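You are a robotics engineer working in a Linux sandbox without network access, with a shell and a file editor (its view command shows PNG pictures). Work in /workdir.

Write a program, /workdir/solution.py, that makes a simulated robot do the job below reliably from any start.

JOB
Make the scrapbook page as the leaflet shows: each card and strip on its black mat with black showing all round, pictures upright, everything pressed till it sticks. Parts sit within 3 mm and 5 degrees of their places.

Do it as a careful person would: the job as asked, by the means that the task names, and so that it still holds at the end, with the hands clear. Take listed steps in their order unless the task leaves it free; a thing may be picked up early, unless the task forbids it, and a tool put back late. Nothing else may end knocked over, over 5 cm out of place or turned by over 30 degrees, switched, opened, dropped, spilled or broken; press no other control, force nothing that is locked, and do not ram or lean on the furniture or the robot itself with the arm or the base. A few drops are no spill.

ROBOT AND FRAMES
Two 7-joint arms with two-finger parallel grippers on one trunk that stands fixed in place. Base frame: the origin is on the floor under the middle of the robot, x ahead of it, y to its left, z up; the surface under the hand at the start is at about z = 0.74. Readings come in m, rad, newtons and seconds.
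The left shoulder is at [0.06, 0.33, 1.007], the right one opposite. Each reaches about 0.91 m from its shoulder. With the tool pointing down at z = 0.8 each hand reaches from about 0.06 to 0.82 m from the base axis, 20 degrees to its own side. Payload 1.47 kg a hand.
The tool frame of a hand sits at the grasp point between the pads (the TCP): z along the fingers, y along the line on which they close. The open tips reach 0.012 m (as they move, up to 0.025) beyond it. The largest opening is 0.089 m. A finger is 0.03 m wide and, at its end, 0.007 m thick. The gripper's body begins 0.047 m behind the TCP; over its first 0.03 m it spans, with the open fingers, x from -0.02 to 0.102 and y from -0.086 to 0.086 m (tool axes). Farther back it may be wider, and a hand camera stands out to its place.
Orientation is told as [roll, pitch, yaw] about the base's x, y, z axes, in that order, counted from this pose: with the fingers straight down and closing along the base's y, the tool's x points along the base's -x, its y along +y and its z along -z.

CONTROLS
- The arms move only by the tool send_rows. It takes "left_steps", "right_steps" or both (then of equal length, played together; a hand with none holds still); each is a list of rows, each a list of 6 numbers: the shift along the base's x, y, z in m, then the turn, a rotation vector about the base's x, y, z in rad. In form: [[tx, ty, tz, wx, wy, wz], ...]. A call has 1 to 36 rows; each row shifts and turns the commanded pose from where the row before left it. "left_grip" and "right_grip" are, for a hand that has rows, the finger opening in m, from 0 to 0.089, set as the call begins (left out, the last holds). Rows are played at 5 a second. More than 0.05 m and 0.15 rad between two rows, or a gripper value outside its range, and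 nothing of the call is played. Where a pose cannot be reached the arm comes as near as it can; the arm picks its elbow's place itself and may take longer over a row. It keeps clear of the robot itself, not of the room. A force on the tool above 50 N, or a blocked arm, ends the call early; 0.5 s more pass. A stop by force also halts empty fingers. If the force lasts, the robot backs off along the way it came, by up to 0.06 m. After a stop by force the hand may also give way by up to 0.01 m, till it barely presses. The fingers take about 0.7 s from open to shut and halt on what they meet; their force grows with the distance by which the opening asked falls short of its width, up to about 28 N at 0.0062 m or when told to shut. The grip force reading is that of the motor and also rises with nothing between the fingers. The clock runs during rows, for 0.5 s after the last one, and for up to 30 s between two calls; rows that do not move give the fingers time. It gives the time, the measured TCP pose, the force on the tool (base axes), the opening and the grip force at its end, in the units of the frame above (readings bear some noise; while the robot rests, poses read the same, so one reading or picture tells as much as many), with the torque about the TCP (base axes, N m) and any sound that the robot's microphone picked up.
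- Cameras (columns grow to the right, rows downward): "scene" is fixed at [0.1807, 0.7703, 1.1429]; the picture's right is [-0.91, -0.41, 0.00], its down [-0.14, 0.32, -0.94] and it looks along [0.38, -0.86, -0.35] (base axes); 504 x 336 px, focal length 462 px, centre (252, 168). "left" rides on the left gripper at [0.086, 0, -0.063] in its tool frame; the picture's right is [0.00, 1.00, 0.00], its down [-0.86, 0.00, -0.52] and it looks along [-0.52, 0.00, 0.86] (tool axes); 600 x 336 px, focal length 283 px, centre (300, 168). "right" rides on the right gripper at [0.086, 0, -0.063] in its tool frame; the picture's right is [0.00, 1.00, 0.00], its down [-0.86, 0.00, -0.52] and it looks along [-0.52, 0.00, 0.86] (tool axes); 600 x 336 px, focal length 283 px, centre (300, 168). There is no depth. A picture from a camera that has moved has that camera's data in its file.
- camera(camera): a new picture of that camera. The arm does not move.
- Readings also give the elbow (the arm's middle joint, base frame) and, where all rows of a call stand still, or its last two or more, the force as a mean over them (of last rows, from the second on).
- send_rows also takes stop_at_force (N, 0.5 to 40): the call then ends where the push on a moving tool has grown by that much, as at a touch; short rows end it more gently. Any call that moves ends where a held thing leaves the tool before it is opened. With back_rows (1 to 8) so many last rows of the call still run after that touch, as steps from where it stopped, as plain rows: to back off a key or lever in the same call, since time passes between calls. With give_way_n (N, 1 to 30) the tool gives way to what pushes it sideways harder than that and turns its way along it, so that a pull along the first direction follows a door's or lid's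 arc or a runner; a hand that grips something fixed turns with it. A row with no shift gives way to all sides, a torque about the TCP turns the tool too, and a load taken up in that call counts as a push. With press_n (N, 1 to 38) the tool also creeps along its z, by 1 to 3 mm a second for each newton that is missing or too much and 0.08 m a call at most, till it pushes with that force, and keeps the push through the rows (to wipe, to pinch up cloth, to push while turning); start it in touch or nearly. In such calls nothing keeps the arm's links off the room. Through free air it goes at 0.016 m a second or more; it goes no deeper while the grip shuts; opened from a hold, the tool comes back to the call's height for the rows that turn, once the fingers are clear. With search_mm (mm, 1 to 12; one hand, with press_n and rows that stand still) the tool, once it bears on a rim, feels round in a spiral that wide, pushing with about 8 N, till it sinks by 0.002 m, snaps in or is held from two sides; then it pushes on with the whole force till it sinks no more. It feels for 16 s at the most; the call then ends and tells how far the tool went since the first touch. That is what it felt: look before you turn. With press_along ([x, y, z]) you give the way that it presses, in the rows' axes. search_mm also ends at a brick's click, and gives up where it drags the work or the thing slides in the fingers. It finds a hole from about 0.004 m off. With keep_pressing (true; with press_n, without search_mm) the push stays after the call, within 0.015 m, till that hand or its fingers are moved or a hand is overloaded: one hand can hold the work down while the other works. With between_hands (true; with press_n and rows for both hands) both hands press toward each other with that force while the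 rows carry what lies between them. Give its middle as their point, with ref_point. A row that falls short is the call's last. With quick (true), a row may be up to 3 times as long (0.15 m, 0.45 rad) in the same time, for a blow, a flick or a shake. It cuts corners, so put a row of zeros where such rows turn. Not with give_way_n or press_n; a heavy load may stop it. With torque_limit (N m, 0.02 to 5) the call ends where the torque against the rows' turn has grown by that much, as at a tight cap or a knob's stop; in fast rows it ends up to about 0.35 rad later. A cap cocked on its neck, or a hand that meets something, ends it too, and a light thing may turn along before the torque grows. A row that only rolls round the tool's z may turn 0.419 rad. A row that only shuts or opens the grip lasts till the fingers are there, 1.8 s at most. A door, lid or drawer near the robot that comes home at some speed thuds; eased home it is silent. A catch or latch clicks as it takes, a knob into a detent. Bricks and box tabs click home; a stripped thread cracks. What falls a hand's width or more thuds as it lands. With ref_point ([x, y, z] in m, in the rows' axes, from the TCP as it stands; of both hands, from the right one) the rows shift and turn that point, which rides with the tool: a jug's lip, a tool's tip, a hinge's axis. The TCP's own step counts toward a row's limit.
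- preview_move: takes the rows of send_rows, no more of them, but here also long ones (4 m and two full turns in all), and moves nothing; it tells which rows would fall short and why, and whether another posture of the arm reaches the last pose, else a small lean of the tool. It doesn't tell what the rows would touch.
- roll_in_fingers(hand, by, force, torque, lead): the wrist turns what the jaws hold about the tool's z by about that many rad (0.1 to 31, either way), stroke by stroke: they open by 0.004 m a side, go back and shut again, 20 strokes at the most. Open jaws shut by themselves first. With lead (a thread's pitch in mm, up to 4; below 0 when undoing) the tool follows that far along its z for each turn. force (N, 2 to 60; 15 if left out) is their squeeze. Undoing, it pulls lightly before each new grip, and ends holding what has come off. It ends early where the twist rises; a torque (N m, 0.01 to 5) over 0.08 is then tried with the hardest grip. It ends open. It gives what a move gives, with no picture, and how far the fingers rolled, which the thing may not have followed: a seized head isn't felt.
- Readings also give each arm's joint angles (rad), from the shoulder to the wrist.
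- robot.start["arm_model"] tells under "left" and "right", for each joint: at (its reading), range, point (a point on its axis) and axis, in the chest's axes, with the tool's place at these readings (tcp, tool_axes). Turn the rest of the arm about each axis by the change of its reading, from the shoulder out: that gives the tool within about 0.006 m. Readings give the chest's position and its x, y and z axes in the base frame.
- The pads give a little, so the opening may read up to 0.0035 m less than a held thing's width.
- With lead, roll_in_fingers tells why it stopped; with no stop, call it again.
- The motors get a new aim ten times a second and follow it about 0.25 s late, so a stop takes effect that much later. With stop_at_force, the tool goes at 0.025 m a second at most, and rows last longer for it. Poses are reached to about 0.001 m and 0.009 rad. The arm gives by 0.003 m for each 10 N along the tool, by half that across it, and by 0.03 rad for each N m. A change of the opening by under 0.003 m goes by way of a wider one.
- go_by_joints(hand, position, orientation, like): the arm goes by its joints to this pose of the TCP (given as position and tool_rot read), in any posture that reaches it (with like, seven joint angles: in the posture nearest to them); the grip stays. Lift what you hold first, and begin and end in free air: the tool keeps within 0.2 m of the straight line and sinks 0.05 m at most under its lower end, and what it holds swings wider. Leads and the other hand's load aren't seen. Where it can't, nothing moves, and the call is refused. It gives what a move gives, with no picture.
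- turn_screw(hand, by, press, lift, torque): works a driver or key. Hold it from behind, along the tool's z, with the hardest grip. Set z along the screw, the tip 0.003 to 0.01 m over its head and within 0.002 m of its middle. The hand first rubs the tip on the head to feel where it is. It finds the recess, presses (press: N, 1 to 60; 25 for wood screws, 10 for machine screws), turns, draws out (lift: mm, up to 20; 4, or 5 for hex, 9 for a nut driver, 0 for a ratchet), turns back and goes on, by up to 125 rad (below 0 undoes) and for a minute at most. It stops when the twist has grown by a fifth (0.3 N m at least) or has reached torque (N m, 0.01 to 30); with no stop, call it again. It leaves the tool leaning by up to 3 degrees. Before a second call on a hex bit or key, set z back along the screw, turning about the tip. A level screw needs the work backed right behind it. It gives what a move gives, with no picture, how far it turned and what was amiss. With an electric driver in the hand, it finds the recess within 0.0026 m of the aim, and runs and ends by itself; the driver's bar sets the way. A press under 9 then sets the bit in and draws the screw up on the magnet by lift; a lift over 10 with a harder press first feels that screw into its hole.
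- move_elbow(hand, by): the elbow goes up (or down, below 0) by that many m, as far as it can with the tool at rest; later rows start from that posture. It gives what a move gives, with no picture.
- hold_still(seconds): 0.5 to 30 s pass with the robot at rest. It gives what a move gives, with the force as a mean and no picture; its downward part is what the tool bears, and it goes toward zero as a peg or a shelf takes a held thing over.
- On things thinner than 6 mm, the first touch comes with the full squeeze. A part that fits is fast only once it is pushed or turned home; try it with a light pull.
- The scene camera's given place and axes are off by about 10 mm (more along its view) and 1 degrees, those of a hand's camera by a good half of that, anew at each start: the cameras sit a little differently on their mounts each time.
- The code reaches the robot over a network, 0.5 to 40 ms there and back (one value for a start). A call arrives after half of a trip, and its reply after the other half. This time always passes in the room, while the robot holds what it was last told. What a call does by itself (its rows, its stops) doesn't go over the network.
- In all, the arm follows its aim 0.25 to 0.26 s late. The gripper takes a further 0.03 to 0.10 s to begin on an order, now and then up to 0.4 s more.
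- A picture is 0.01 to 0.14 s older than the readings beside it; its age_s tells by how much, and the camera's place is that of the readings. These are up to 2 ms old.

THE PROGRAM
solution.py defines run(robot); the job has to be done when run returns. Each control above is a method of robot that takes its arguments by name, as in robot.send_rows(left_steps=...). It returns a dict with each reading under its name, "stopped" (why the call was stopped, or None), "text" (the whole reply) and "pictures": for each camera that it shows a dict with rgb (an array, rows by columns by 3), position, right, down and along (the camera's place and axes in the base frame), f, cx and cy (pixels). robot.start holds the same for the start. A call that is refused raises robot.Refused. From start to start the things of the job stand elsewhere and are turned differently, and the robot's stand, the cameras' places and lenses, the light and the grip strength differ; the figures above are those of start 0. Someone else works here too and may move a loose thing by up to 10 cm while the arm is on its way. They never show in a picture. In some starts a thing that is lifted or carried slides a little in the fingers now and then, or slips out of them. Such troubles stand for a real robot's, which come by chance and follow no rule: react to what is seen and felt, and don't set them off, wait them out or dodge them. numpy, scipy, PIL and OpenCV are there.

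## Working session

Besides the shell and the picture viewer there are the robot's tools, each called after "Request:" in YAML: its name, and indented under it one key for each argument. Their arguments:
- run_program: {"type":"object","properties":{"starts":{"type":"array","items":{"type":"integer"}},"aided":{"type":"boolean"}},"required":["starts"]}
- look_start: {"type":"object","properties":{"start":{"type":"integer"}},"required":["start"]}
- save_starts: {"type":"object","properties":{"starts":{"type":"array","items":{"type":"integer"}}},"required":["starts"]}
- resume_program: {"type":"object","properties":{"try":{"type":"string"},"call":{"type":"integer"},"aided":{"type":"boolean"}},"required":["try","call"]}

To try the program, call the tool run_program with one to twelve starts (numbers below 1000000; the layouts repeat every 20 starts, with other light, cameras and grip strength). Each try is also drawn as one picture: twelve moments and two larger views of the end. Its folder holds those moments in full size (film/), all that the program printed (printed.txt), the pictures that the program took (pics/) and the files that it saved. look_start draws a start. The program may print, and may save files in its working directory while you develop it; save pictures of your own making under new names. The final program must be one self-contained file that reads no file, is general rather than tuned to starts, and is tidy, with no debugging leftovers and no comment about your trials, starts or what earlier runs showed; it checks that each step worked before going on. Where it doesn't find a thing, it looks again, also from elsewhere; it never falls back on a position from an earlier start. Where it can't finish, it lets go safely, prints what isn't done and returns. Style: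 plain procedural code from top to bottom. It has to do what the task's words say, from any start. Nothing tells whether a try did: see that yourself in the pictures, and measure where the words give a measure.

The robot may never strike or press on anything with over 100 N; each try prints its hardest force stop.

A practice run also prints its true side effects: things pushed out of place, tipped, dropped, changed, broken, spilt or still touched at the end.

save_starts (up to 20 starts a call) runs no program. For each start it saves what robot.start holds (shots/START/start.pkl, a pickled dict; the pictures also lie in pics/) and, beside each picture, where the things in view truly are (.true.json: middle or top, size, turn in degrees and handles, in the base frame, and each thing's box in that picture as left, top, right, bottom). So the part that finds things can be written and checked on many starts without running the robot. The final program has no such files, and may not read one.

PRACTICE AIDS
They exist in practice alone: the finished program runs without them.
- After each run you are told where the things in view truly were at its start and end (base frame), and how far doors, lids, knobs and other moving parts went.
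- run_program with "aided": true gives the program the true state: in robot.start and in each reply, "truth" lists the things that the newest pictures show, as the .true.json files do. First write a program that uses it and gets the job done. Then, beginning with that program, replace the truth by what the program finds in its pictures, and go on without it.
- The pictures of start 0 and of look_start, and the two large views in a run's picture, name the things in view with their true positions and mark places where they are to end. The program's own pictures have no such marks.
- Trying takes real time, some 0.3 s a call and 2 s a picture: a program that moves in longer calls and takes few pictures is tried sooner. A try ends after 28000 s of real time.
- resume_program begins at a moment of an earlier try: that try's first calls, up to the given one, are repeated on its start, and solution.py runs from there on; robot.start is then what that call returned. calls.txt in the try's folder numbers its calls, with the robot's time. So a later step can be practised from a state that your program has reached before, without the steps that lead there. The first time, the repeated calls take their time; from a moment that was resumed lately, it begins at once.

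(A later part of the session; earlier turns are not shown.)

View /workdir/runs/005_start9/film.png

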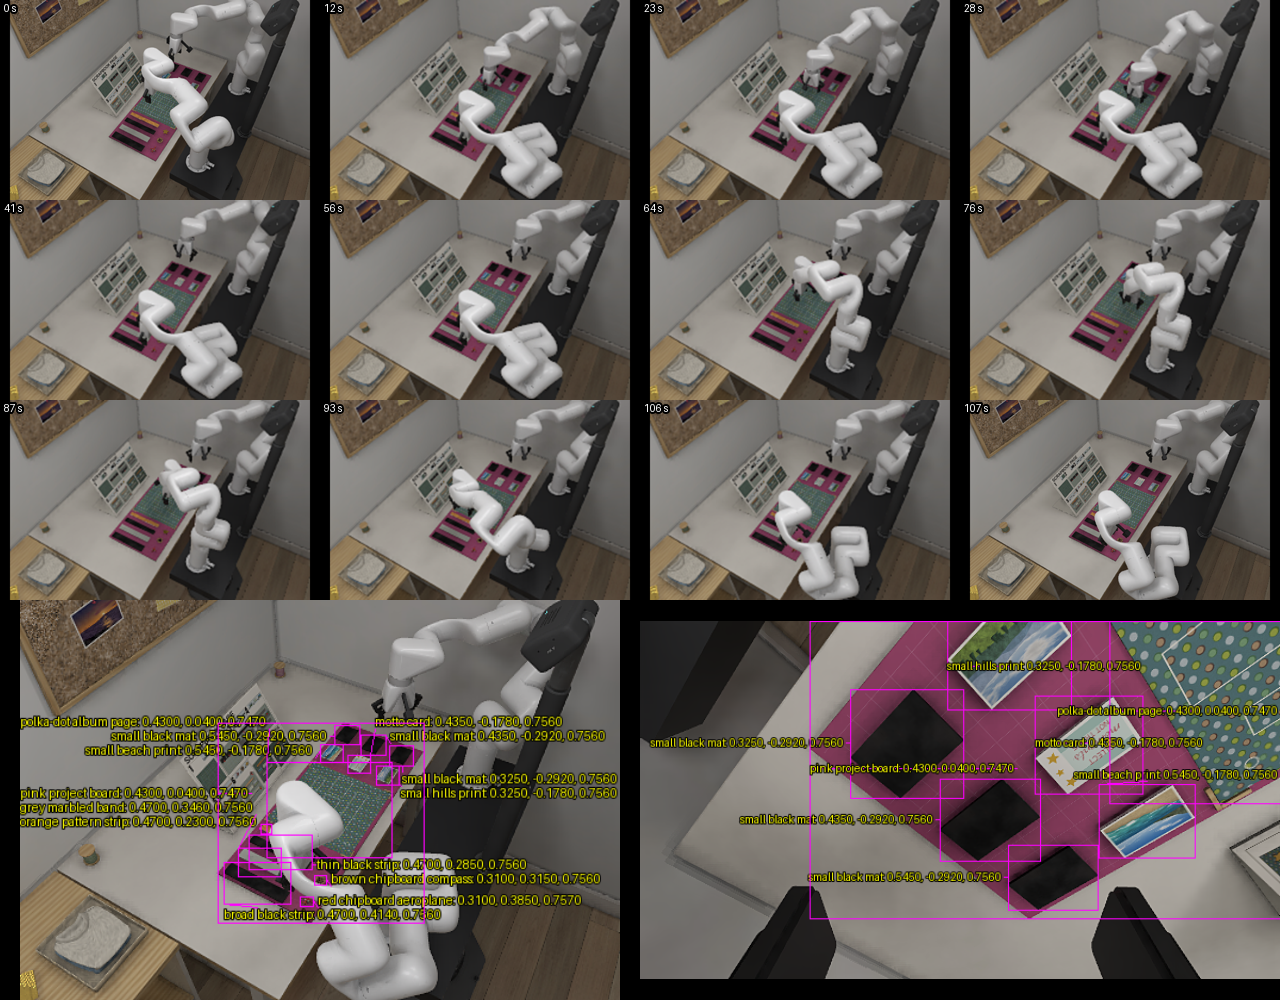

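```bash
cd /workdir; cat > vl.py <<'E'
import pickle,numpy as np,cv2,json
def rect(p,x0,x1,y0,y1,z,res):
    xs=x1-res*np.arange(round((x1-x0)/res)); ys=y1-res*np.arange(round((y1-y0)/res))
    X,Y=np.meshgrid(xs,ys,indexing='ij')
    P=np.stack([X,Y,np.full_like(X,z)],-1)-p['position']
    a=np.maximum(P@p['along'],1e-3); u=p['cx']+p['f']*(P@p['right'])/a; v=p['cy']+p['f']*(P@p['down'])/a
    return cv2.remap(p['rgb'],(u-.5).astype('f4'),(v-.5).astype('f4'),cv2.INTER_CUBIC)
def start(i): return pickle.load(open(f'shots/{i}/start.pkl','rb'))
def things(i):
    th={}
    for c in ['scene','left','right']:
      for t in json.load(open(f'shots/{i}/pics/000_{c}.true.json'))['things']: th[(t['name'],tuple(t['centre']))]=t
    return list(th.values())
def page(i): return np.array([t for t in things(i) if 'album' in t['name']][0]['centre'][:2])
E
python3 -c "
from vl import *
ims=[]
for i in [0,1,7,9,10,16,19,13,12,3]:
    d=start(i); P=page(i)
    im=rect(d['pictures']['right'],0.0,1.2,-0.95,-0.15,0.0,0.004)
    im2=rect(d['pictures']['scene'],0.0,1.2,-0.95,-0.15,0.74,0.004)
    im=np.vstack([im,im2]).copy()
    for y in (-.4,-.5,-.6,-.7,-.8): 
        c=int((-0.15-y)/0.004); cv2.line(im,(c,0),(c,600),(255,255,0),1)
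    cv2.putText(im,f'{i} {P[1]}',(2,14),0,.5,(255,0,0),2)
    ims.append(im)
cv2.imwrite('v/a.png',np.vstack([np.hstack(ims[:5]),np.hstack(ims[5:])])[...,::-1])
"
```

```text
(no output)
```

View /workdir/v/a.png

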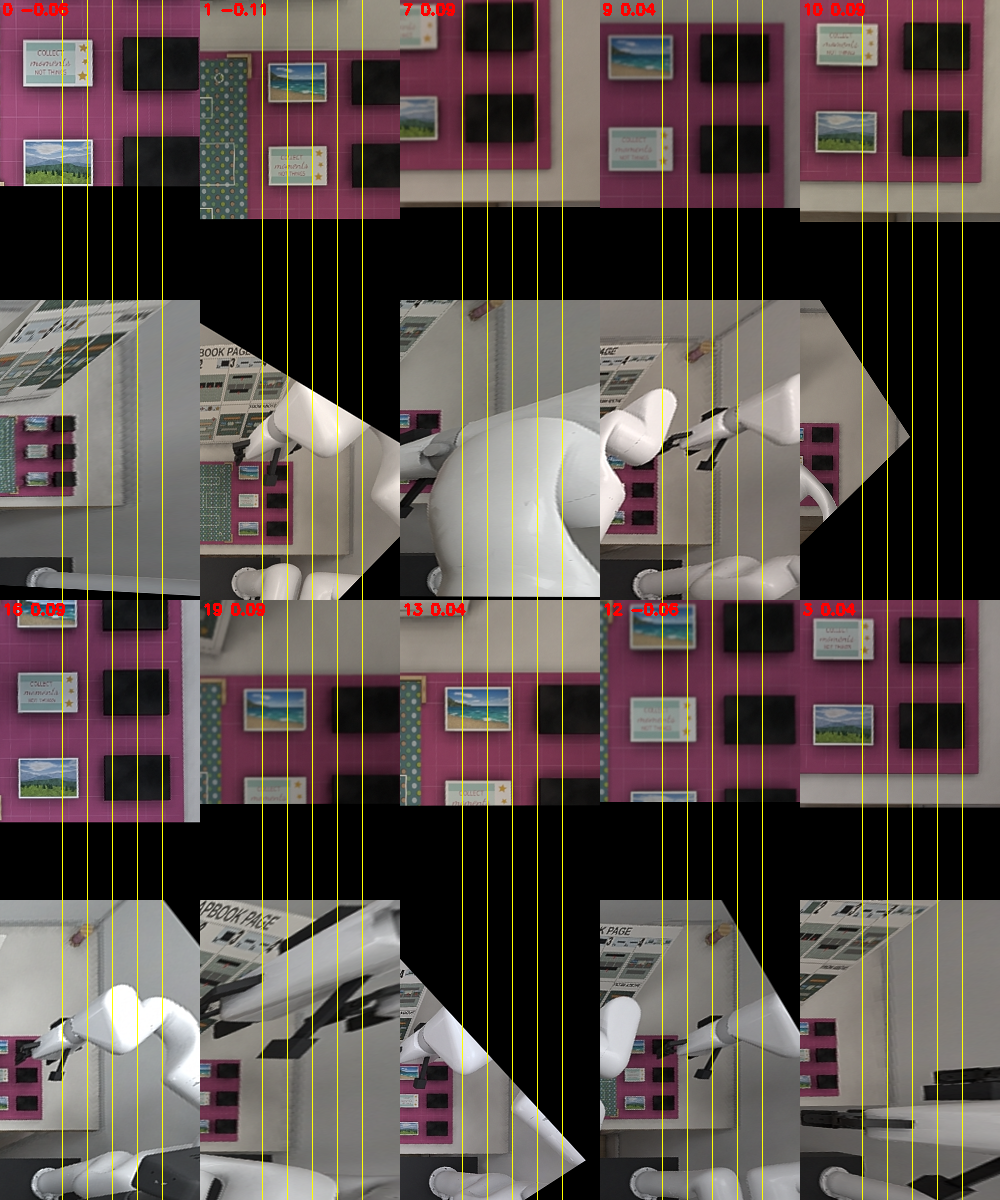

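```bash
cd /workdir; cat > an1.py <<'E'
from vl import *
from scipy.spatial.transform import Rotation as Rot
from scipy.optimize import least_squares
from scipy import ndimage as ndi
d=start(0); res=0.0004
im=rect(d['pictures']['right'],0.58-.17,0.58+.17,-.06-.17,-.06+.17,0.748,res).astype('f4')
g=im.mean(2); s=cv2.GaussianBlur(g,(0,0),4)-cv2.GaussianBlur(g,(0,0),9)
pk=(s==ndi.maximum_filter(s,15))&(s>3)
r,c=np.nonzero(pk); u=.17-r*res; v=.17-c*res
k=(abs(u)<.15)&(abs(v)<.1)&(u>-.12); u,v,r,c=u[k],v[k],r[k],c[k]
for nm,w,lo,hi in (('u',u,.008,.0095),('v',v,.006,.0068)):
    ps=np.linspace(lo,hi,3000); z=np.array([np.exp(2j*np.pi*w/p).mean() for p in ps]); i=np.abs(z).argmax()
    print(nm,ps[i],.305/ps[i],np.angle(z[i])/2/np.pi*ps[i],abs(z[i]))
i=np.round(u/.008714).astype(int)
for q in range(-6,6):
    kk=np.nonzero((np.abs(u-(q*.008714+0.0028))<.003)&(abs(v)<.03))[0]; kk=kk[np.argsort(v[kk])]
    print(q,[(round(u[j]*1000,1),round(v[j]*1000,1),tuple(im[r[j],c[j]].astype(int).tolist())) for j in kk][:4])
S=[start(i) for i in range(20)]
for i,d in enumerate(S): print(i,d['left_joint angles'],d['left_elbow'][1],d['right_joint angles'],d['right_elbow'][1])
E
python3 an1.py | sed 's/np.float64//g'
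```

```text
u 0.008625208402800934 35.36146441411837 -0.000635391222407016 0.7420428335493592
v 0.006379059686562188 47.81268948501892 -0.0018359337763719568 0.9308395990515524
-6 [((-50.8), (-27.2), (180, 190, 197)), ((-50.0), (-14.8), (247, 241, 232)), ((-50.0), (-2.0), (241, 253, 221)), ((-50.0), (11.2), (236, 252, 243))]
-5 [((-43.2), (-21.2), (158, 172, 85)), ((-43.2), (-8.8), (124, 161, 130)), ((-43.6), (4.4), (176, 190, 199)), ((-43.6), (16.8), (164, 145, 120))]
-4 [((-34.8), (-2.0), (158, 173, 85)), ((-34.8), (11.2), (123, 160, 130)), ((-34.8), (24.0), (179, 190, 200))]
-3 []
-2 [((-17.6), (-27.2), (220, 229, 234)), ((-17.6), (-1.6), (228, 237, 188)), ((-17.6), (24.0), (232, 241, 244))]
-1 [((-8.8), (-21.2), (159, 174, 89)), ((-8.8), (-8.4), (126, 164, 133)), ((-8.8), (4.4), (171, 183, 192)), ((-8.8), (29.6), (163, 178, 91))]
0 []
1 []
2 []
3 []
4 [((36.4), (-27.2), (184, 195, 201)), ((37.6), (-14.4), (255, 255, 253)), ((37.2), (-2.0), (233, 235, 218)), ((37.6), (11.2), (254, 255, 253))]
5 [((43.6), (-8.4), (129, 168, 140))]
0 [0.653, -0.393, -0.276, 2.159, -0.106, 1.363, -2.721] 0.3798 [-1.229, 0.37, 1.562, 1.955, -0.396, 1.21, -2.662] -0.4119
1 [0.215, 0.056, 0.286, 1.752, -0.016, 1.337, -2.635] 0.3031 [1.34, -0.653, -0.773, 2.162, -0.442, 1.489, -2.423] -0.4816
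2 [-1.541, 0.651, 1.902, 2.103, -0.63, 1.335, -2.534] 0.4922 [0.639, -0.157, 0.065, 1.979, 0.01, 1.319, -2.442] -0.325
3 [1.087, -0.773, -0.604, 2.194, -0.408, 1.62, -2.532] 0.4974 [0.62, -0.112, -0.101, 1.939, -0.012, 1.314, -2.62] -0.3224
4 [1.595, -0.489, -1.173, 2.086, -0.468, 1.292, -2.532] 0.4482 [1.478, -0.436, -0.874, 2.04, -0.337, 1.4, -2.431] -0.4277
5 [1.422, -0.852, -0.775, 2.176, -0.559, 1.637, -2.334] 0.5288 [0.471, -0.009, 0.098, 1.988, 0.0, 1.162, -2.573] -0.3029
6 [0.681, -0.307, -0.258, 2.1, -0.08, 1.34, -2.69] 0.3672 [1.445, -0.405, -0.899, 2.173, -0.332, 1.246, -2.445] -0.4214
7 [1.204, -0.735, -0.895, 2.225, -0.555, 1.45, -2.611] 0.5051 [0.504, -0.099, 0.009, 2.023, 0.002, 1.218, -2.628] -0.3171
8 [-1.222, -0.319, 0.648, 1.969, 0.192, 1.433, 2.515] 0.2713 [0.555, 0.18, 0.171, 1.658, -0.031, 1.306, -2.41] -0.2694
9 [0.922, -0.667, -0.515, 2.185, -0.309, 1.559, -2.632] 0.4606 [0.63, -0.124, -0.12, 1.986, -0.016, 1.278, -2.627] -0.3277
10 [-0.993, -0.592, 0.805, 2.201, 0.421, 1.393, 2.78] 0.1992 [0.677, -0.11, 0.058, 1.902, 0.007, 1.351, -2.409] -0.3148
11 [-0.894, -0.534, 0.768, 2.265, 0.377, 1.297, 2.836] 0.2158 [0.632, -0.168, 0.066, 1.957, 0.01, 1.353, -2.447] -0.3257
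12 [0.677, -0.321, -0.265, 2.126, -0.086, 1.326, -2.695] 0.3716 [1.822, -0.78, -1.211, 2.079, -0.728, 1.44, -2.29] -0.5043
13 [0.93, -0.581, -0.721, 2.201, -0.377, 1.412, -2.782] 0.4518 [0.489, 0.002, 0.094, 1.936, 0.0, 1.204, -2.559] -0.3002
14 [0.691, -0.202, -0.232, 2.149, -0.051, 1.192, -2.658] 0.3458 [1.456, -0.487, -0.866, 2.094, -0.372, 1.391, -2.419] -0.441
15 [1.323, -0.33, -0.908, 2.08, -0.269, 1.279, -2.62] 0.4006 [-1.236, 0.44, 1.681, 1.984, -0.464, 1.244, -2.525] -0.4262
16 [0.935, -0.522, -0.728, 2.213, -0.347, 1.347, -2.784] 0.4406 [0.639, -0.133, 0.079, 1.909, 0.01, 1.367, -2.426] -0.3182
17 [0.667, -0.347, -0.265, 2.114, -0.091, 1.365, -2.705] 0.3731 [1.454, -0.344, -0.878, 2.065, -0.272, 1.311, -2.466] -0.4016
18 [2.012, -0.866, -1.449, 1.688, -0.859, 1.587, -2.531] 0.5074 [1.433, -0.454, -0.885, 2.178, -0.361, 1.283, -2.435] -0.4324
19 [-1.206, -0.62, 0.749, 2.065, 0.407, 1.559, 2.578] 0.187 [0.539, 0.157, 0.171, 1.639, -0.028, 1.349, -2.428] -0.275
```

```bash
cd /workdir; cat > an2.py <<'E'
from vl import *
import sys
from scipy.spatial.transform import Rotation as Rot
from scipy.optimize import least_squares
from scipy import ndimage as ndi
np.set_printoptions(precision=4,suppress=True,linewidth=150)
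def cam(p,c):
    R=np.stack([p['right'],p['down'],p['along']],1); U,_,V=np.linalg.svd(R); R=U@V
    return p['position']+R@c[:3], R@Rot.from_rotvec(c[3:6]).as_matrix()
def proj(p,c,X):
    o,R=cam(p,c); q=(X-o)@R; xy=q[...,:2]/np.maximum(q[...,2:],1e-3)
    return xy*(p['f']*(1+c[6]))*(1+c[7]*(xy**2).sum(-1,keepdims=True))+[p['cx']-.5+c[8],p['cy']-.5+c[9]]
def world(pg,uv):
    cs,sn=np.cos(pg[3]),np.sin(pg[3])
    return np.stack([pg[0]+cs*uv[...,0]-sn*uv[...,1],pg[1]+sn*uv[...,0]+cs*uv[...,1],pg[2]+0*uv[...,0]],-1)
res=.0005; ax=.17-res*np.arange(681); G=np.stack(np.meshgrid(ax,ax,indexing='ij'),-1)
def warp(p,c,pg):
    q=proj(p,c,world(pg,G)).astype('f4')
    return cv2.remap(p['rgb'],q[...,0],q[...,1],cv2.INTER_CUBIC)
I,J=np.meshgrid(np.arange(-17,18),np.arange(-12,13),indexing='ij'); I,J=I.ravel(),J.ravel()
def lat(l,i,j): return np.stack([i*l[0]+l[2],(j+.5*(i%2))*l[1]+l[3]],-1)
def dots(p,c,pg,l):
    im=warp(p,c,pg).astype('f4'); g=np.log(im[...,1]+5)
    s=cv2.GaussianBlur(g,(0,0),3)-cv2.GaussianBlur(g,(0,0),7)
    out=[]
    for i,j,uv in zip(I,J,lat(l,I,J)):
        if abs(uv).max()>.146: continue
        r,cc=np.round((.17-uv)/res).astype(int); W=7
        w=s[r-W:r+W+1,cc-W:cc+W+1]; a,b=np.unravel_index(w.argmax(),w.shape)
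        if min(a,b)==0 or max(a,b)==2*W or w[a,b]<.04 or im[r-12:r+13,cc-12:cc+13,1].min()<25: continue
        da=.5*(w[a-1,b]-w[a+1,b])/(w[a-1,b]-2*w[a,b]+w[a+1,b]); db=.5*(w[a,b-1]-w[a,b+1])/(w[a,b-1]-2*w[a,b]+w[a,b+1])
        m=.17-res*np.array([r+a-W+da,cc+b-W+db]); out.append((i,j,*proj(p,c,world(pg,m))))
    return np.array(out)
REF=None
def shift(p,c,pg):
    f=lambda im:(lambda g:g-cv2.GaussianBlur(g,(0,0),12))(np.log(im.astype('f4')+20))*(im.min(2,keepdims=True)>30)
    m=cv2.matchTemplate(f(warp(p,c,pg)),f(REF)[40:-40,40:-40],cv2.TM_CCORR); a,b=np.unravel_index(m.argmax(),m.shape)
    return np.array([-(a-40)*res,-(b-40)*res,0,0])
REF=warp(start(0)['pictures']['right'],np.zeros(10),np.array([.58,-.06,.748,0]))
out={}
for run,st in (('005_start15',15),('005_start4',4),('005_start9',9)):
  L=pickle.load(open(f'runs/{run}/log.pkl','rb')); P=page(st)
  for hand in ('right','left'):
    ps=[r['pictures'][h] for t,h,r,s in L if t=='cal' and h==hand]
    c=np.zeros(10); pg=np.array([*P,.748,0]); l=np.array([.305/35,.305/24,0,-.002])
    for it in range(3):
        D=[dots(p,c,pg+(shift(p,c,pg) if it==0 else 0),l) for p in (ps[:3] if it==0 else ps)]
        def un(x): return x[:10],np.array([*P,x[10],x[11]]),x[12:16]
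        def f(x):
            c,pg,l=un(x); return np.concatenate([(proj(p,c,world(pg,lat(l,d[:,0],d[:,1])))-d[:,2:]).ravel() for p,d in zip(ps,D)]+[c[8:]*(10)])
        sol=least_squares(f,np.r_[c,pg[2:],l],loss='soft_l1',f_scale=.3,x_scale='jac'); c,pg,l=un(sol.x)
    print(run,hand,'c',c[:8],'z',pg[2:],'lat',l*1000,'med',np.median(abs(sol.fun)))
    print('    per view',[ (len(d),)+tuple(np.median(proj(p,c,world(pg,lat(l,d[:,0],d[:,1])))-d[:,2:],0).round(2).tolist()) for p,d in zip(ps,D)])
    out[run,hand]=(c,pg,l,ps,D)
pickle.dump(out,open('cal.pkl','wb'))
acc=[]
for c,pg,l,ps,D in out.values():
    for p in ps[:3]+ps[4:5]:
        w=warp(p,c,pg).astype('f4'); w[cv2.dilate((w.max(2)<35).astype('u1'),np.ones((9,9)))>0]=np.nan; w/=np.nanmedian(w[100:-100,100:-100],(0,1)); acc.append(w)
m=np.nan_to_num(np.nanmedian(acc,0))*[80,115,115]; np.save('page.npy',m)
cv2.imwrite('v/a.png',cv2.resize(m[...,::-1].clip(0,255).astype('u1'),None,fx=2,fy=2,interpolation=cv2.INTER_CUBIC))
E
python3 an2.py 2>&1 | grep -v Warn
```

```text
005_start15 right c [ 0.0006 -0.0027  0.002   0.0023  0.0112  0.0083 -0.0017 -0.0027] z [0.7464 0.0059] lat [ 8.7345 12.8393 -0.8897  3.8759] med 0.2658398712823242
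    per view [(704, -0.04, -0.01), (524, 0.01, -0.1), (479, 0.09, 0.18), (342, 0.06, -0.06), (413, -0.1, 0.06), (323, -0.11, -0.14)]
005_start15 left c [ 0.0049 -0.001   0.0029 -0.002  -0.009   0.0016  0.0016  0.0001] z [0.7468 0.0021] lat [ 8.7153 12.8017 -0.8748  2.1226] med 0.24296859811320815
    per view [(730, 0.03, -0.02), (531, -0.02, -0.03), (479, -0.05, 0.02), (321, 0.06, 0.04), (410, 0.02, 0.03), (318, -0.03, -0.02)]
005_start4 right c [-0.03   -0.0073 -0.0253  0.0161  0.0759 -0.1201 -0.0245  0.0207] z [0.7281 0.1379] lat [ 10.3658  15.3776 -10.026   16.072 ] med 0.840653029111877
    per view [(476, 0.01, 0.01), (146, -0.18, -0.17), (138, 0.43, 0.27), (74, -0.56, -0.06), (70, -0.01, 0.45), (74, -0.57, -0.76)]
005_start4 left c [-0.0047 -0.0057  0.0034 -0.0011  0.0097 -0.0037 -0.0012 -0.0029] z [0.7483 0.0027] lat [ 8.7137 12.8087 -0.53    1.7321] med 0.26378826729046523
    per view [(721, 0.1, -0.04), (537, 0.01, -0.04), (499, -0.12, -0.04), (315, 0.04, -0.06), (421, -0.06, -0.06), (317, 0.01, 0.16)]
005_start9 right c [-0.0313 -0.0416  0.0584  0.0142  0.0377 -0.0624 -0.0524  0.0481] z [0.637 0.068] lat [ 10.6089  15.8064 -19.3859  -2.0806] med 0.6999159394920866
    per view [(429, -0.03, -0.02), (154, -0.12, 0.02), (114, 0.72, 0.06), (48, -1.13, 0.28), (80, -0.11, 0.51), (78, -0.0, -0.79)]
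005_start9 left c [ 0.0005 -0.0237  0.017  -0.0516 -0.0355  0.141  -0.0514 -0.0554] z [ 0.7164 -0.1617] lat [  9.9677  14.6215   5.1516 -16.9414] med 0.8080851956910493
    per view [(457, 0.01, 0.02), (254, -0.01, -0.34), (222, -0.26, 0.31), (89, 0.77, -0.37), (101, 0.09, 0.01), (63, 1.14, 0.47)]
```

View /workdir/v/a.png

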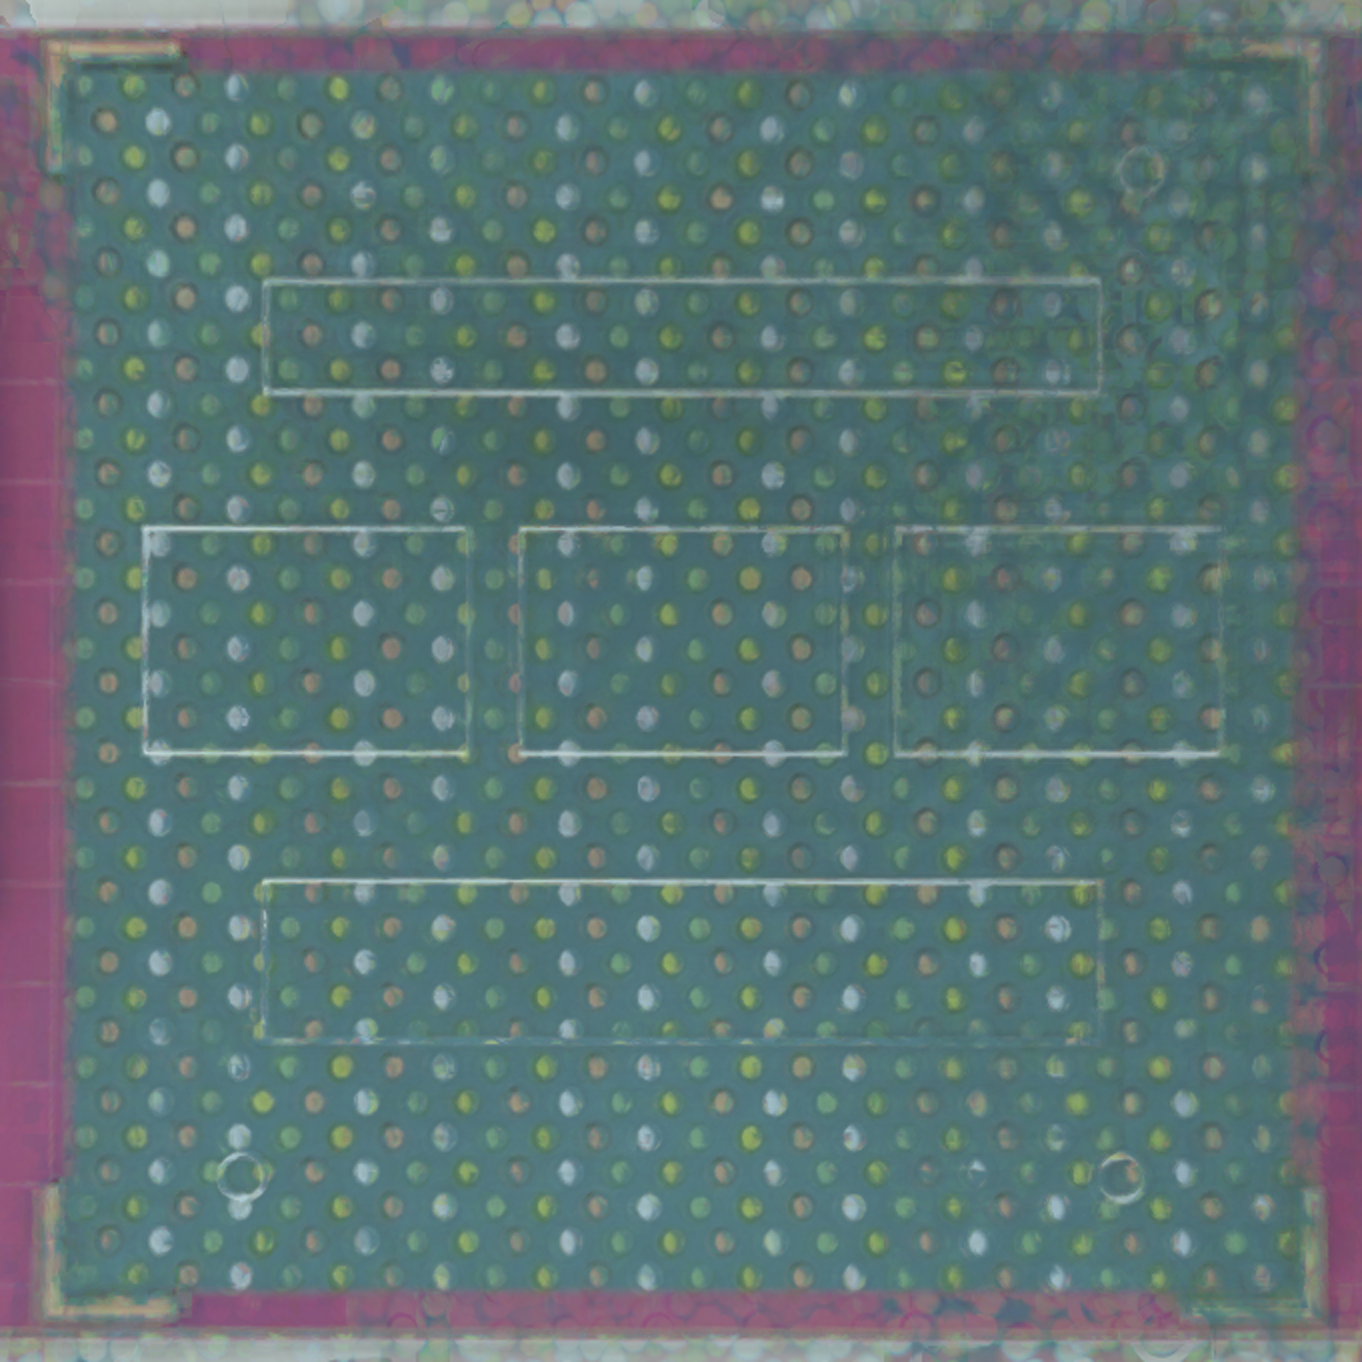

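```bash
cd /workdir; python3 - <<'E'
s=open('an2.py').read()
s=s.replace("l=np.array([.305/35,.305/24,0,-.002])","l=np.array([.008714,.0128,-.0007,.002,0])")
s=s.replace("def lat(l,i,j): return np.stack([i*l[0]+l[2],(j+.5*(i%2))*l[1]+l[3]],-1)","def lat(l,i,j): return np.stack([i*l[0]+l[2],(j+.5*(i%2))*l[1]+l[3]+l[4]*i],-1)")
s=s.replace("x[12:16]","x[12:17]").replace("(ps[:3] if it==0 else ps)","(ps[:2] if it==0 else ps)").replace("[c[8:]*(10)])","[c[8:]*(10),c[:3]*100,c[3:6]*50,c[6:8]*100,(l[:2]-[.008714,.0128])*1e4])").replace("range(3):","range(4):")
s+='''
R={}
for c,pg,l,ps,D in out.values():
    for p,d in zip(ps,D):
        o,M=cam(p,c); xy=(d[:,2:]-[p['cx']-.5,p['cy']-.5])/(p['f']*(1+c[6])); xy/=1+c[7]*(xy**2).sum(1,keepdims=True)
        ray=np.c_[xy,np.ones(len(xy))]@M.T; X=o+ray*((pg[2]-o[2])/ray[:,2:]); e=X[:,:2]-pg[:2]
        for dd,ee in zip(d,e): R.setdefault((int(dd[0]),int(dd[1])),[]).append(ee)
R={k:np.median(v,0) for k,v in R.items() if len(v)>=6}
pickle.dump(R,open('dots.pkl','wb'))
K=np.array(list(R)); V=np.array(list(R.values()))
A=np.c_[np.ones(len(K)),K[:,0],K[:,1]+.5*(K[:,0]%2)]; co=np.linalg.lstsq(A,V,rcond=None)[0]; print(co*1000)
E=(V-A@co)*1000
print('rows',np.array([np.median(E[K[:,0]==i],0) for i in range(-16,17)]).T.round(2))
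print('cols even',np.array([np.median(E[(K[:,1]==j)&(K[:,0]%2==0)],0) for j in range(-11,11)]).T.round(2))
print('cols odd',np.array([np.median(E[(K[:,1]==j)&(K[:,0]%2==1)],0) for j in range(-11,11)]).T.round(2))
'''
open('an2.py','w').write(s)
E
python3 an2.py 2>&1 | grep -v Warn
```

```text
005_start15 right c [ 0.0007 -0.0025  0.0018  0.0025  0.0099  0.0096 -0.0022 -0.0027] z [0.7467 0.0026] lat [ 8.7335 12.8426 -0.8051  3.9003  0.0406] med 0.24050689118598712
    per view [(703, -0.03, -0.01), (525, 0.11, -0.08), (477, 0.02, 0.14), (342, 0.03, -0.13), (412, -0.09, 0.07), (323, -0.08, -0.1)]
005_start15 left c [-0.0028 -0.0023  0.0053 -0.0001 -0.02    0.02   -0.0055 -0.0005] z [ 0.7437 -0.0196] lat [ 8.7921 12.9232 -1.7697 -5.1034  0.0524] med 0.37549351488790705
    per view [(720, 0.36, -0.04), (524, 0.01, -0.23), (472, -2.01, 0.01), (333, -0.38, -0.11), (403, -0.3, 0.48), (311, 0.9, -0.05)]
005_start4 right c [ 0.0028 -0.0276  0.0077 -0.0595  0.0207 -0.0968  0.2329 -0.0254] z [0.729 0.106] lat [ 7.6748 11.0632 -4.2322 19.9075  0.0483] med 0.7244607987683622
    per view [(782, 0.02, 0.02), (453, -0.06, -0.1), (207, -1.07, -0.72), (140, 0.91, -0.4), (159, 2.27, 0.77), (136, 0.04, 0.79)]
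005_start4 left c [-0.0059  0.0065  0.0029 -0.014   0.0066  0.001   0.0072 -0.0109] z [ 0.7566 -0.0031] lat [ 8.4925 12.4963  7.0069  3.3837  0.047 ] med 0.35979985073559817
    per view [(671, 0.25, 0.03), (396, 0.19, 0.05), (446, -0.28, -0.38), (318, -0.41, -0.04), (319, -0.65, -0.02), (267, 0.45, 0.63)]
005_start9 right c [ 0.0037  0.0213  0.0904 -0.008   0.0369 -0.04   -0.0651 -0.0046] z [0.6993 0.0476] lat [ 8.6538 12.6996 40.4575 20.3097  0.0892] med 0.714112193111248
    per view [(602, 0.17, 0.04), (162, -1.49, 0.47), (160, -1.3, -0.52), (134, 0.55, 0.22), (126, -0.17, 0.1), (112, 0.19, -0.24)]
005_start9 left c [-0.004  -0.0389 -0.0289 -0.0349 -0.0032  0.0187  0.2108  0.0127] z [ 0.726  -0.0329] lat [  8.5308  12.4148 -17.2321  -2.0534   0.0848] med 0.6720546658383952
    per view [(687, 0.02, -0.02), (301, -0.17, -0.25), (139, -0.09, -0.77), (125, -0.46, 0.24), (148, -0.42, 1.07), (130, 0.61, -0.08)]
[[ 0.5441  2.6734]
 [ 8.4716 -0.0864]
 [-0.088  12.3491]]
rows [[-0.13  0.2  -4.32 -3.6  -2.55 -2.42 -4.45 -3.55 -3.46 -3.18 -0.62 -2.11 -2.23 -2.1  -1.76 -1.5  -1.21 -1.05 -0.65 -0.34  0.86  0.62  0.22  0.35
   2.42  1.19  0.57  0.77 -0.44  0.76  0.91  1.31  1.27]
 [ 0.79  0.28 -0.34 -0.56 -0.14 -0.54 -0.56 -1.46 -1.6  -1.48 -0.84 -1.12 -0.38 -0.8   0.21 -0.34  0.14 -1.15 -0.27 -0.86  1.48 -0.7  -0.38 -0.46
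  -0.29 -0.92  0.24 -0.73  0.85 -0.73 -2.16 -2.15 -0.5 ]]
cols even [[ 0.44 -1.18 -0.81 -1.58 -1.48 -1.71 -2.44 -2.09 -1.43 -1.42 -2.03 -1.   -1.27 -0.62 -0.41 -0.32 -0.14 -0.28  0.1   0.7   1.25  1.31]
 [ 6.15 -2.54 -2.71 -2.15 -1.99 -1.79 -1.89 -1.59 -0.58 -0.34  0.24  0.85  1.11 -0.55  0.62  0.17  0.28  0.04 -0.38  0.56  0.44  0.28]]
cols odd [[-0.77 -1.09 -1.28 -1.77 -1.73 -1.66 -2.36 -0.98 -1.44 -0.88 -1.2  -1.09 -1.08 -0.23 -0.82 -0.12 -0.29  0.2   0.21  0.9   1.21  1.04]
 [-2.98 -2.59 -2.76 -2.5  -2.28 -1.88 -1.48 -0.32 -1.13 -0.17  0.24  0.98  0.55 -0.61 -0.87 -0.65 -1.1  -0.4  -0.61 -0.06 -0.05  0.18]]
```

View /workdir/v/a.png

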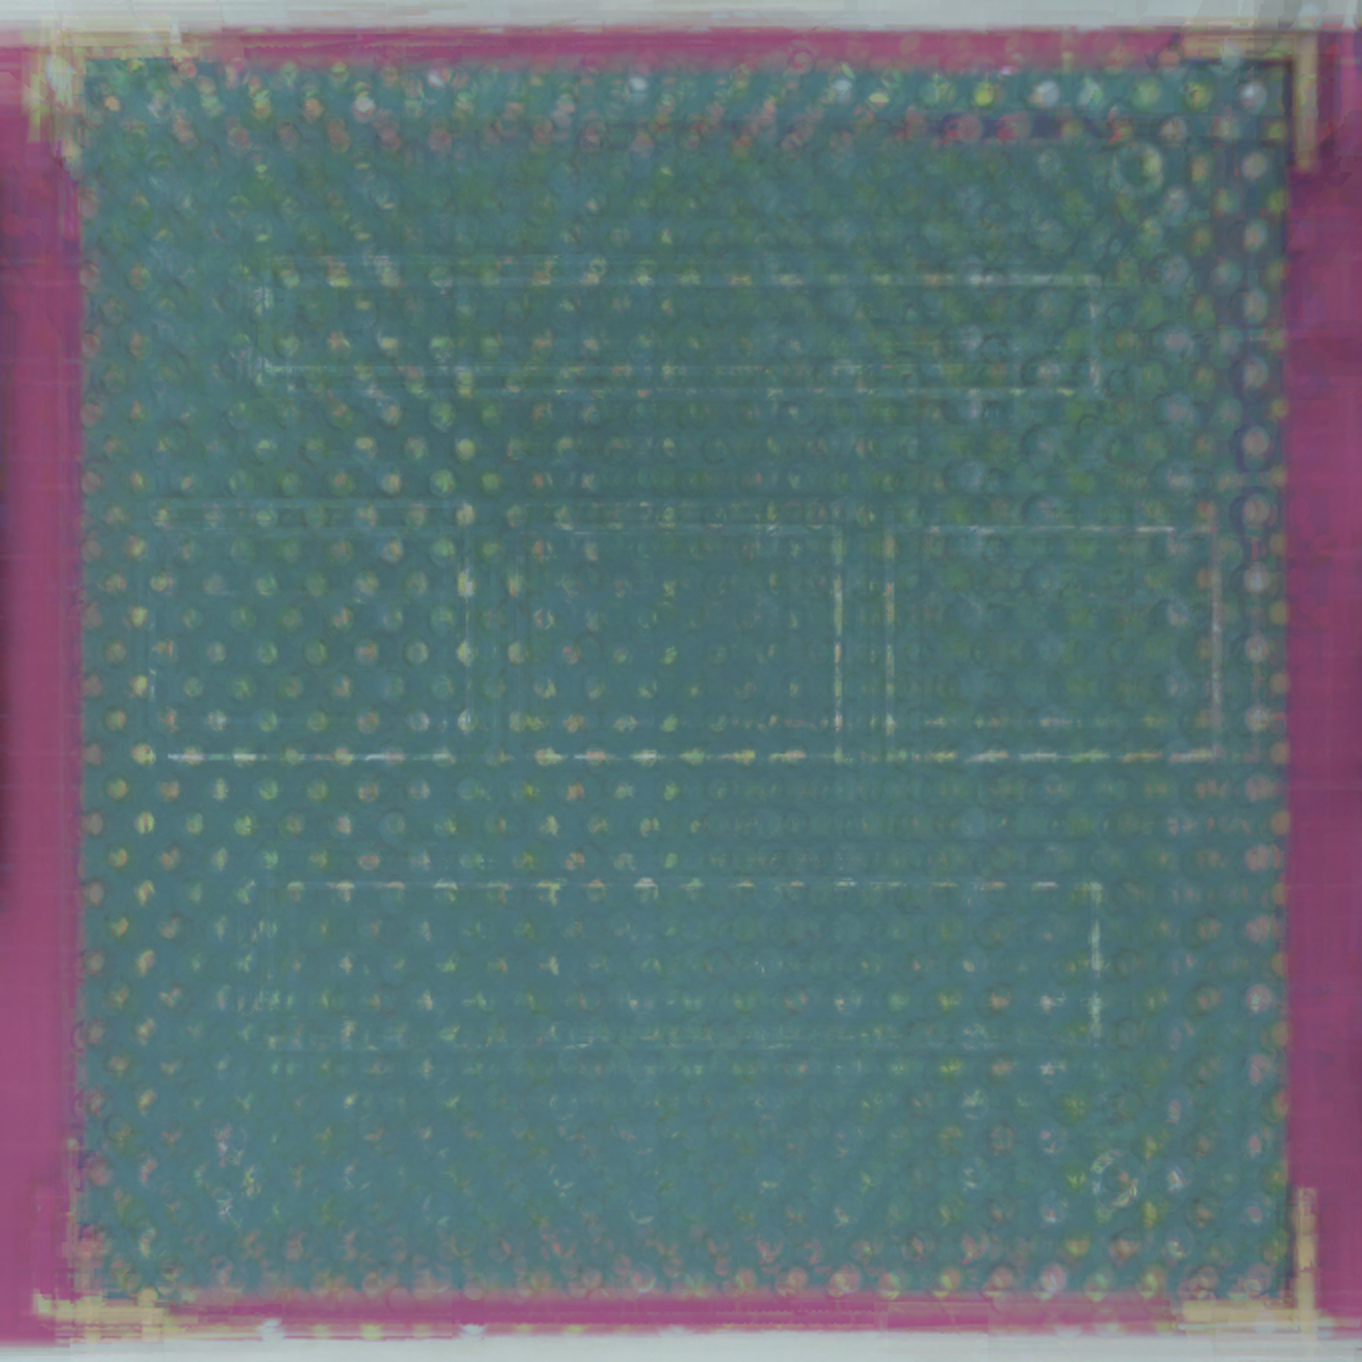

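```bash
cd /workdir; cat > an3.py <<'E'
from vl import *
import sys
from scipy.spatial.transform import Rotation as Rot
from scipy.optimize import least_squares
np.set_printoptions(precision=4,suppress=True,linewidth=170)
src=open('an2.py').read()
exec(src[src.index('def cam('):src.index('I,J=')])
def feat(im):
    g=np.log(im.astype('f4')+20); return cv2.GaussianBlur(g,(0,0),1.2)-cv2.GaussianBlur(g,(0,0),10)
def tiles(p,c,pg,F,W):
    im=warp(p,c,pg); f=feat(im); out=[]; T=40
    for r in range(85,600,40):
        for cc in range(85,600,40):
            if im[r-T:r+T,cc-T:cc+T].max(2).min()<28 or BAD[r-T:r+T,cc-T:cc+T].any(): continue
            m=cv2.matchTemplate(f[r-T-W:r+T+W+1,cc-T-W:cc+T+W+1],F[r-T:r+T+1,cc-T:cc+T+1],cv2.TM_CCOEFF_NORMED)
            a,b=np.unravel_index(m.argmax(),m.shape)
            if min(a,b)==0 or max(a,b)==2*W or m[a,b]<.6: continue
            da=.5*(m[a-1,b]-m[a+1,b])/(m[a-1,b]-2*m[a,b]+m[a+1,b]); db=.5*(m[a,b-1]-m[a,b+1])/(m[a,b-1]-2*m[a,b]+m[a,b+1])
            out.append((*G[r,cc],*proj(p,c,world(pg,G[r,cc]-res*np.array([a-W+da,b-W+db])))))
    return np.array(out).reshape(-1,4)
def shift(p,c,pg,F):
    im=warp(p,c,pg); m=cv2.matchTemplate(feat(im)*(im.min(2,keepdims=True)>25),F[40:-40,40:-40],cv2.TM_CCORR); a,b=np.unravel_index(m.argmax(),m.shape)
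    return np.array([-(a-40)*res,-(b-40)*res,0,0])
REF=warp(start(0)['pictures']['right'],np.zeros(10),np.array([.58,-.06,.748,0]))
BAD=cv2.dilate((REF.max(2)<28).astype('u1'),np.ones((15,15)))>0
def hom(h,uv): return (uv+uv@h[:4].reshape(2,2))/(1+uv@h[4:6])[:,None]
for rnd in range(2):
  F=feat(REF); out={}; acc=[]
  for run,st in (('005_start15',15),('005_start4',4),('005_start9',9)):
    L=pickle.load(open(f'runs/{run}/log.pkl','rb')); P=page(st)
    for hand in ('right','left'):
      ps=[r['pictures'][h] for t,h,r,s in L if t=='cal' and h==hand]
      c=np.zeros(10); pg=np.array([*P,.748,0]); h=np.zeros(6)
      for it,n in enumerate((1,2,3,6,6)):
        D=[tiles(p,c,pg+(shift(p,c,pg,F) if it<3 else 0),F,14 if it<4 else 4) for p in ps[:n]]
        def f(x):
            c,pg,h=x[:10],x[10:14],x[14:]
            return np.concatenate([(proj(p,c,world(pg,hom(h,d[:,:2])))-d[:,2:]).ravel() for p,d in zip(ps,D)]+[c[8:]*10,c[:3]*50,c[3:6]*25,c[6:8]*100,(pg-[*P,.748,0])*20,h[:4]*50,h[4:]*10,[(h[1]-h[2])*1e4]])
        sol=least_squares(f,np.r_[c,pg,h],loss='soft_l1',f_scale=.3,x_scale='jac'); c,pg,h=sol.x[:10],sol.x[10:14],sol.x[14:]
      print(run,hand,'c',c[:8],'pg',(pg-[*P,.748,0])*1000,'h',h,'med %.3f'%np.median(abs(sol.fun)))
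      if rnd: print('    per view',[ (len(d),)+tuple(np.median(proj(p,c,world(pg,hom(h,d[:,:2])))-d[:,2:],0).round(2).tolist()) for p,d in zip(ps,D)])
      out[run,hand]=(c,pg,h,ps,D,P)
  off=np.mean([o[1]-[*o[5],0,0] for o in out.values()],0)*[1,1,0,1]; print('off',off)
  for c,pg,h,ps,D,P in out.values():
    for p in ps[:3]+ps[4:5]:
        w=warp(p,c,pg-off).astype('f4'); w[cv2.dilate((w.max(2)<35).astype('u1'),np.ones((9,9)))>0]=np.nan; w/=np.nanmedian(w[100:-100,100:-100],(0,1)); acc.append(w)
  REF=np.nan_to_num(np.nanmedian(acc,0))*[80,115,115]; BAD[:]=False
np.save('page.npy',REF); pickle.dump(out,open('cal.pkl','wb'))
cv2.imwrite('v/a.png',cv2.resize(REF[...,::-1].clip(0,255).astype('u1'),None,fx=2,fy=2,interpolation=cv2.INTER_CUBIC))
E
python3 an3.py 2>&1 | grep -v -E "Warn|nanmed"
```

```text
005_start15 right c [ 0.0007 -0.0026  0.0014  0.0025  0.0089  0.01    0.0006 -0.0019] pg [-0.2844  5.7736 -1.5362  4.4672] h [ 0.0106  0.0019  0.0019  0.0044 -0.0255  0.0121] med 0.077
005_start15 left c [ 0.005  -0.0013  0.0032 -0.0023 -0.0094  0.0026  0.0017 -0.0013] pg [-0.4687  4.0348 -1.6409  1.5564] h [ 0.008   0.0015  0.0015  0.0026 -0.0264  0.0153] med 0.062
005_start4 right c [-0.0035 -0.0016  0.0072  0.0076  0.0002  0.0033 -0.0015  0.0019] pg [-1.4982  4.8696  2.307   3.1983] h [ 0.0051  0.0017  0.0017 -0.0006 -0.0199  0.0189] med 0.090
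005_start4 left c [-0.0046 -0.0059  0.0034 -0.0007  0.0112 -0.0028  0.0002 -0.0009] pg [-0.1176  3.7224 -0.0233  2.5616] h [ 0.007   0.0014  0.0014  0.0022 -0.0176  0.0215] med 0.069
005_start9 right c [-0.0003 -0.0032  0.0088  0.0035 -0.0073 -0.0006  0.0027 -0.0016] pg [-0.3461  3.5544  0.4609  0.7326] h [ 0.0062  0.0019  0.0019  0.0008 -0.0232  0.0002] med 0.072
005_start9 left c [ 0.0001 -0.0025  0.0106  0.007  -0.001  -0.0081 -0.0004 -0.0004] pg [ 0.6705  4.77   -0.6128 -0.2618] h [ 0.0058  0.0019  0.0019 -0.0002 -0.0244  0.0063] med 0.073
off [-0.0003  0.0045  0.      0.002 ]
005_start15 right c [ 0.0007 -0.0025  0.0014  0.0028  0.0092  0.0101 -0.0002 -0.0014] pg [ 0.0795  1.3505 -1.4056  2.4537] h [ 0.0039  0.0001  0.0001  0.0035 -0.0076  0.0011] med 0.065
    per view [(162, -0.02, 0.01), (122, 0.05, -0.1), (104, -0.02, 0.15), (57, 0.02, -0.04), (76, -0.08, 0.09), (53, -0.05, -0.11)]
005_start15 left c [ 0.005  -0.0013  0.0031 -0.0024 -0.0094  0.0027  0.0029 -0.0009] pg [-0.1239 -0.3856 -1.707  -0.5845] h [ 0.0004 -0.0001 -0.0001  0.0005 -0.002   0.002 ] med 0.054
    per view [(168, 0.05, 0.0), (120, -0.01, -0.05), (113, -0.12, 0.08), (57, 0.03, 0.03), (78, 0.05, 0.05), (57, 0.03, -0.03)]
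005_start4 right c [-0.0035 -0.0017  0.0073  0.0073 -0.0008  0.0033 -0.0015  0.0004] pg [-1.1174  0.4497  2.2139  1.0872] h [-0.0016 -0.0001 -0.0001 -0.0015  0.0026  0.0064] med 0.077
    per view [(166, 0.06, -0.01), (118, 0.0, 0.0), (103, 0.13, -0.01), (55, -0.22, 0.05), (76, -0.15, -0.1), (51, 0.18, 0.06)]
005_start4 left c [-0.0047 -0.0058  0.0033 -0.0006  0.0112 -0.0027  0.0009 -0.0007] pg [ 0.2294 -0.6972 -0.0472  0.4758] h [-0.0005 -0.0002 -0.0002  0.0003  0.0049  0.0094] med 0.067
    per view [(166, 0.09, 0.0), (123, -0.02, -0.05), (116, -0.17, 0.07), (61, 0.04, -0.06), (82, -0.04, -0.02), (50, 0.08, 0.18)]
005_start9 right c [-0.0003 -0.0032  0.0089  0.0035 -0.007  -0.0006  0.002  -0.0016] pg [ 0.006  -0.8648  0.3981 -1.2543] h [-0.0006  0.0001  0.0001 -0.0003 -0.0034 -0.011 ] med 0.065
    per view [(166, -0.1, 0.01), (118, 0.02, -0.07), (103, 0.12, 0.06), (52, 0.04, -0.04), (76, 0.01, 0.05), (52, -0.14, 0.07)]
005_start9 left c [ 0.0001 -0.0026  0.0105  0.0069 -0.0011 -0.008  -0.0001 -0.0007] pg [ 1.0211  0.3134 -0.6798 -2.5927] h [-0.0011  0.0001  0.0001 -0.0014 -0.002  -0.0047] med 0.064
    per view [(168, -0.01, -0.02), (123, 0.02, 0.03), (110, -0.1, -0.02), (56, 0.1, -0.04), (77, 0.13, -0.1), (54, -0.13, 0.16)]
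off [ 0.      0.      0.     -0.0001]
```

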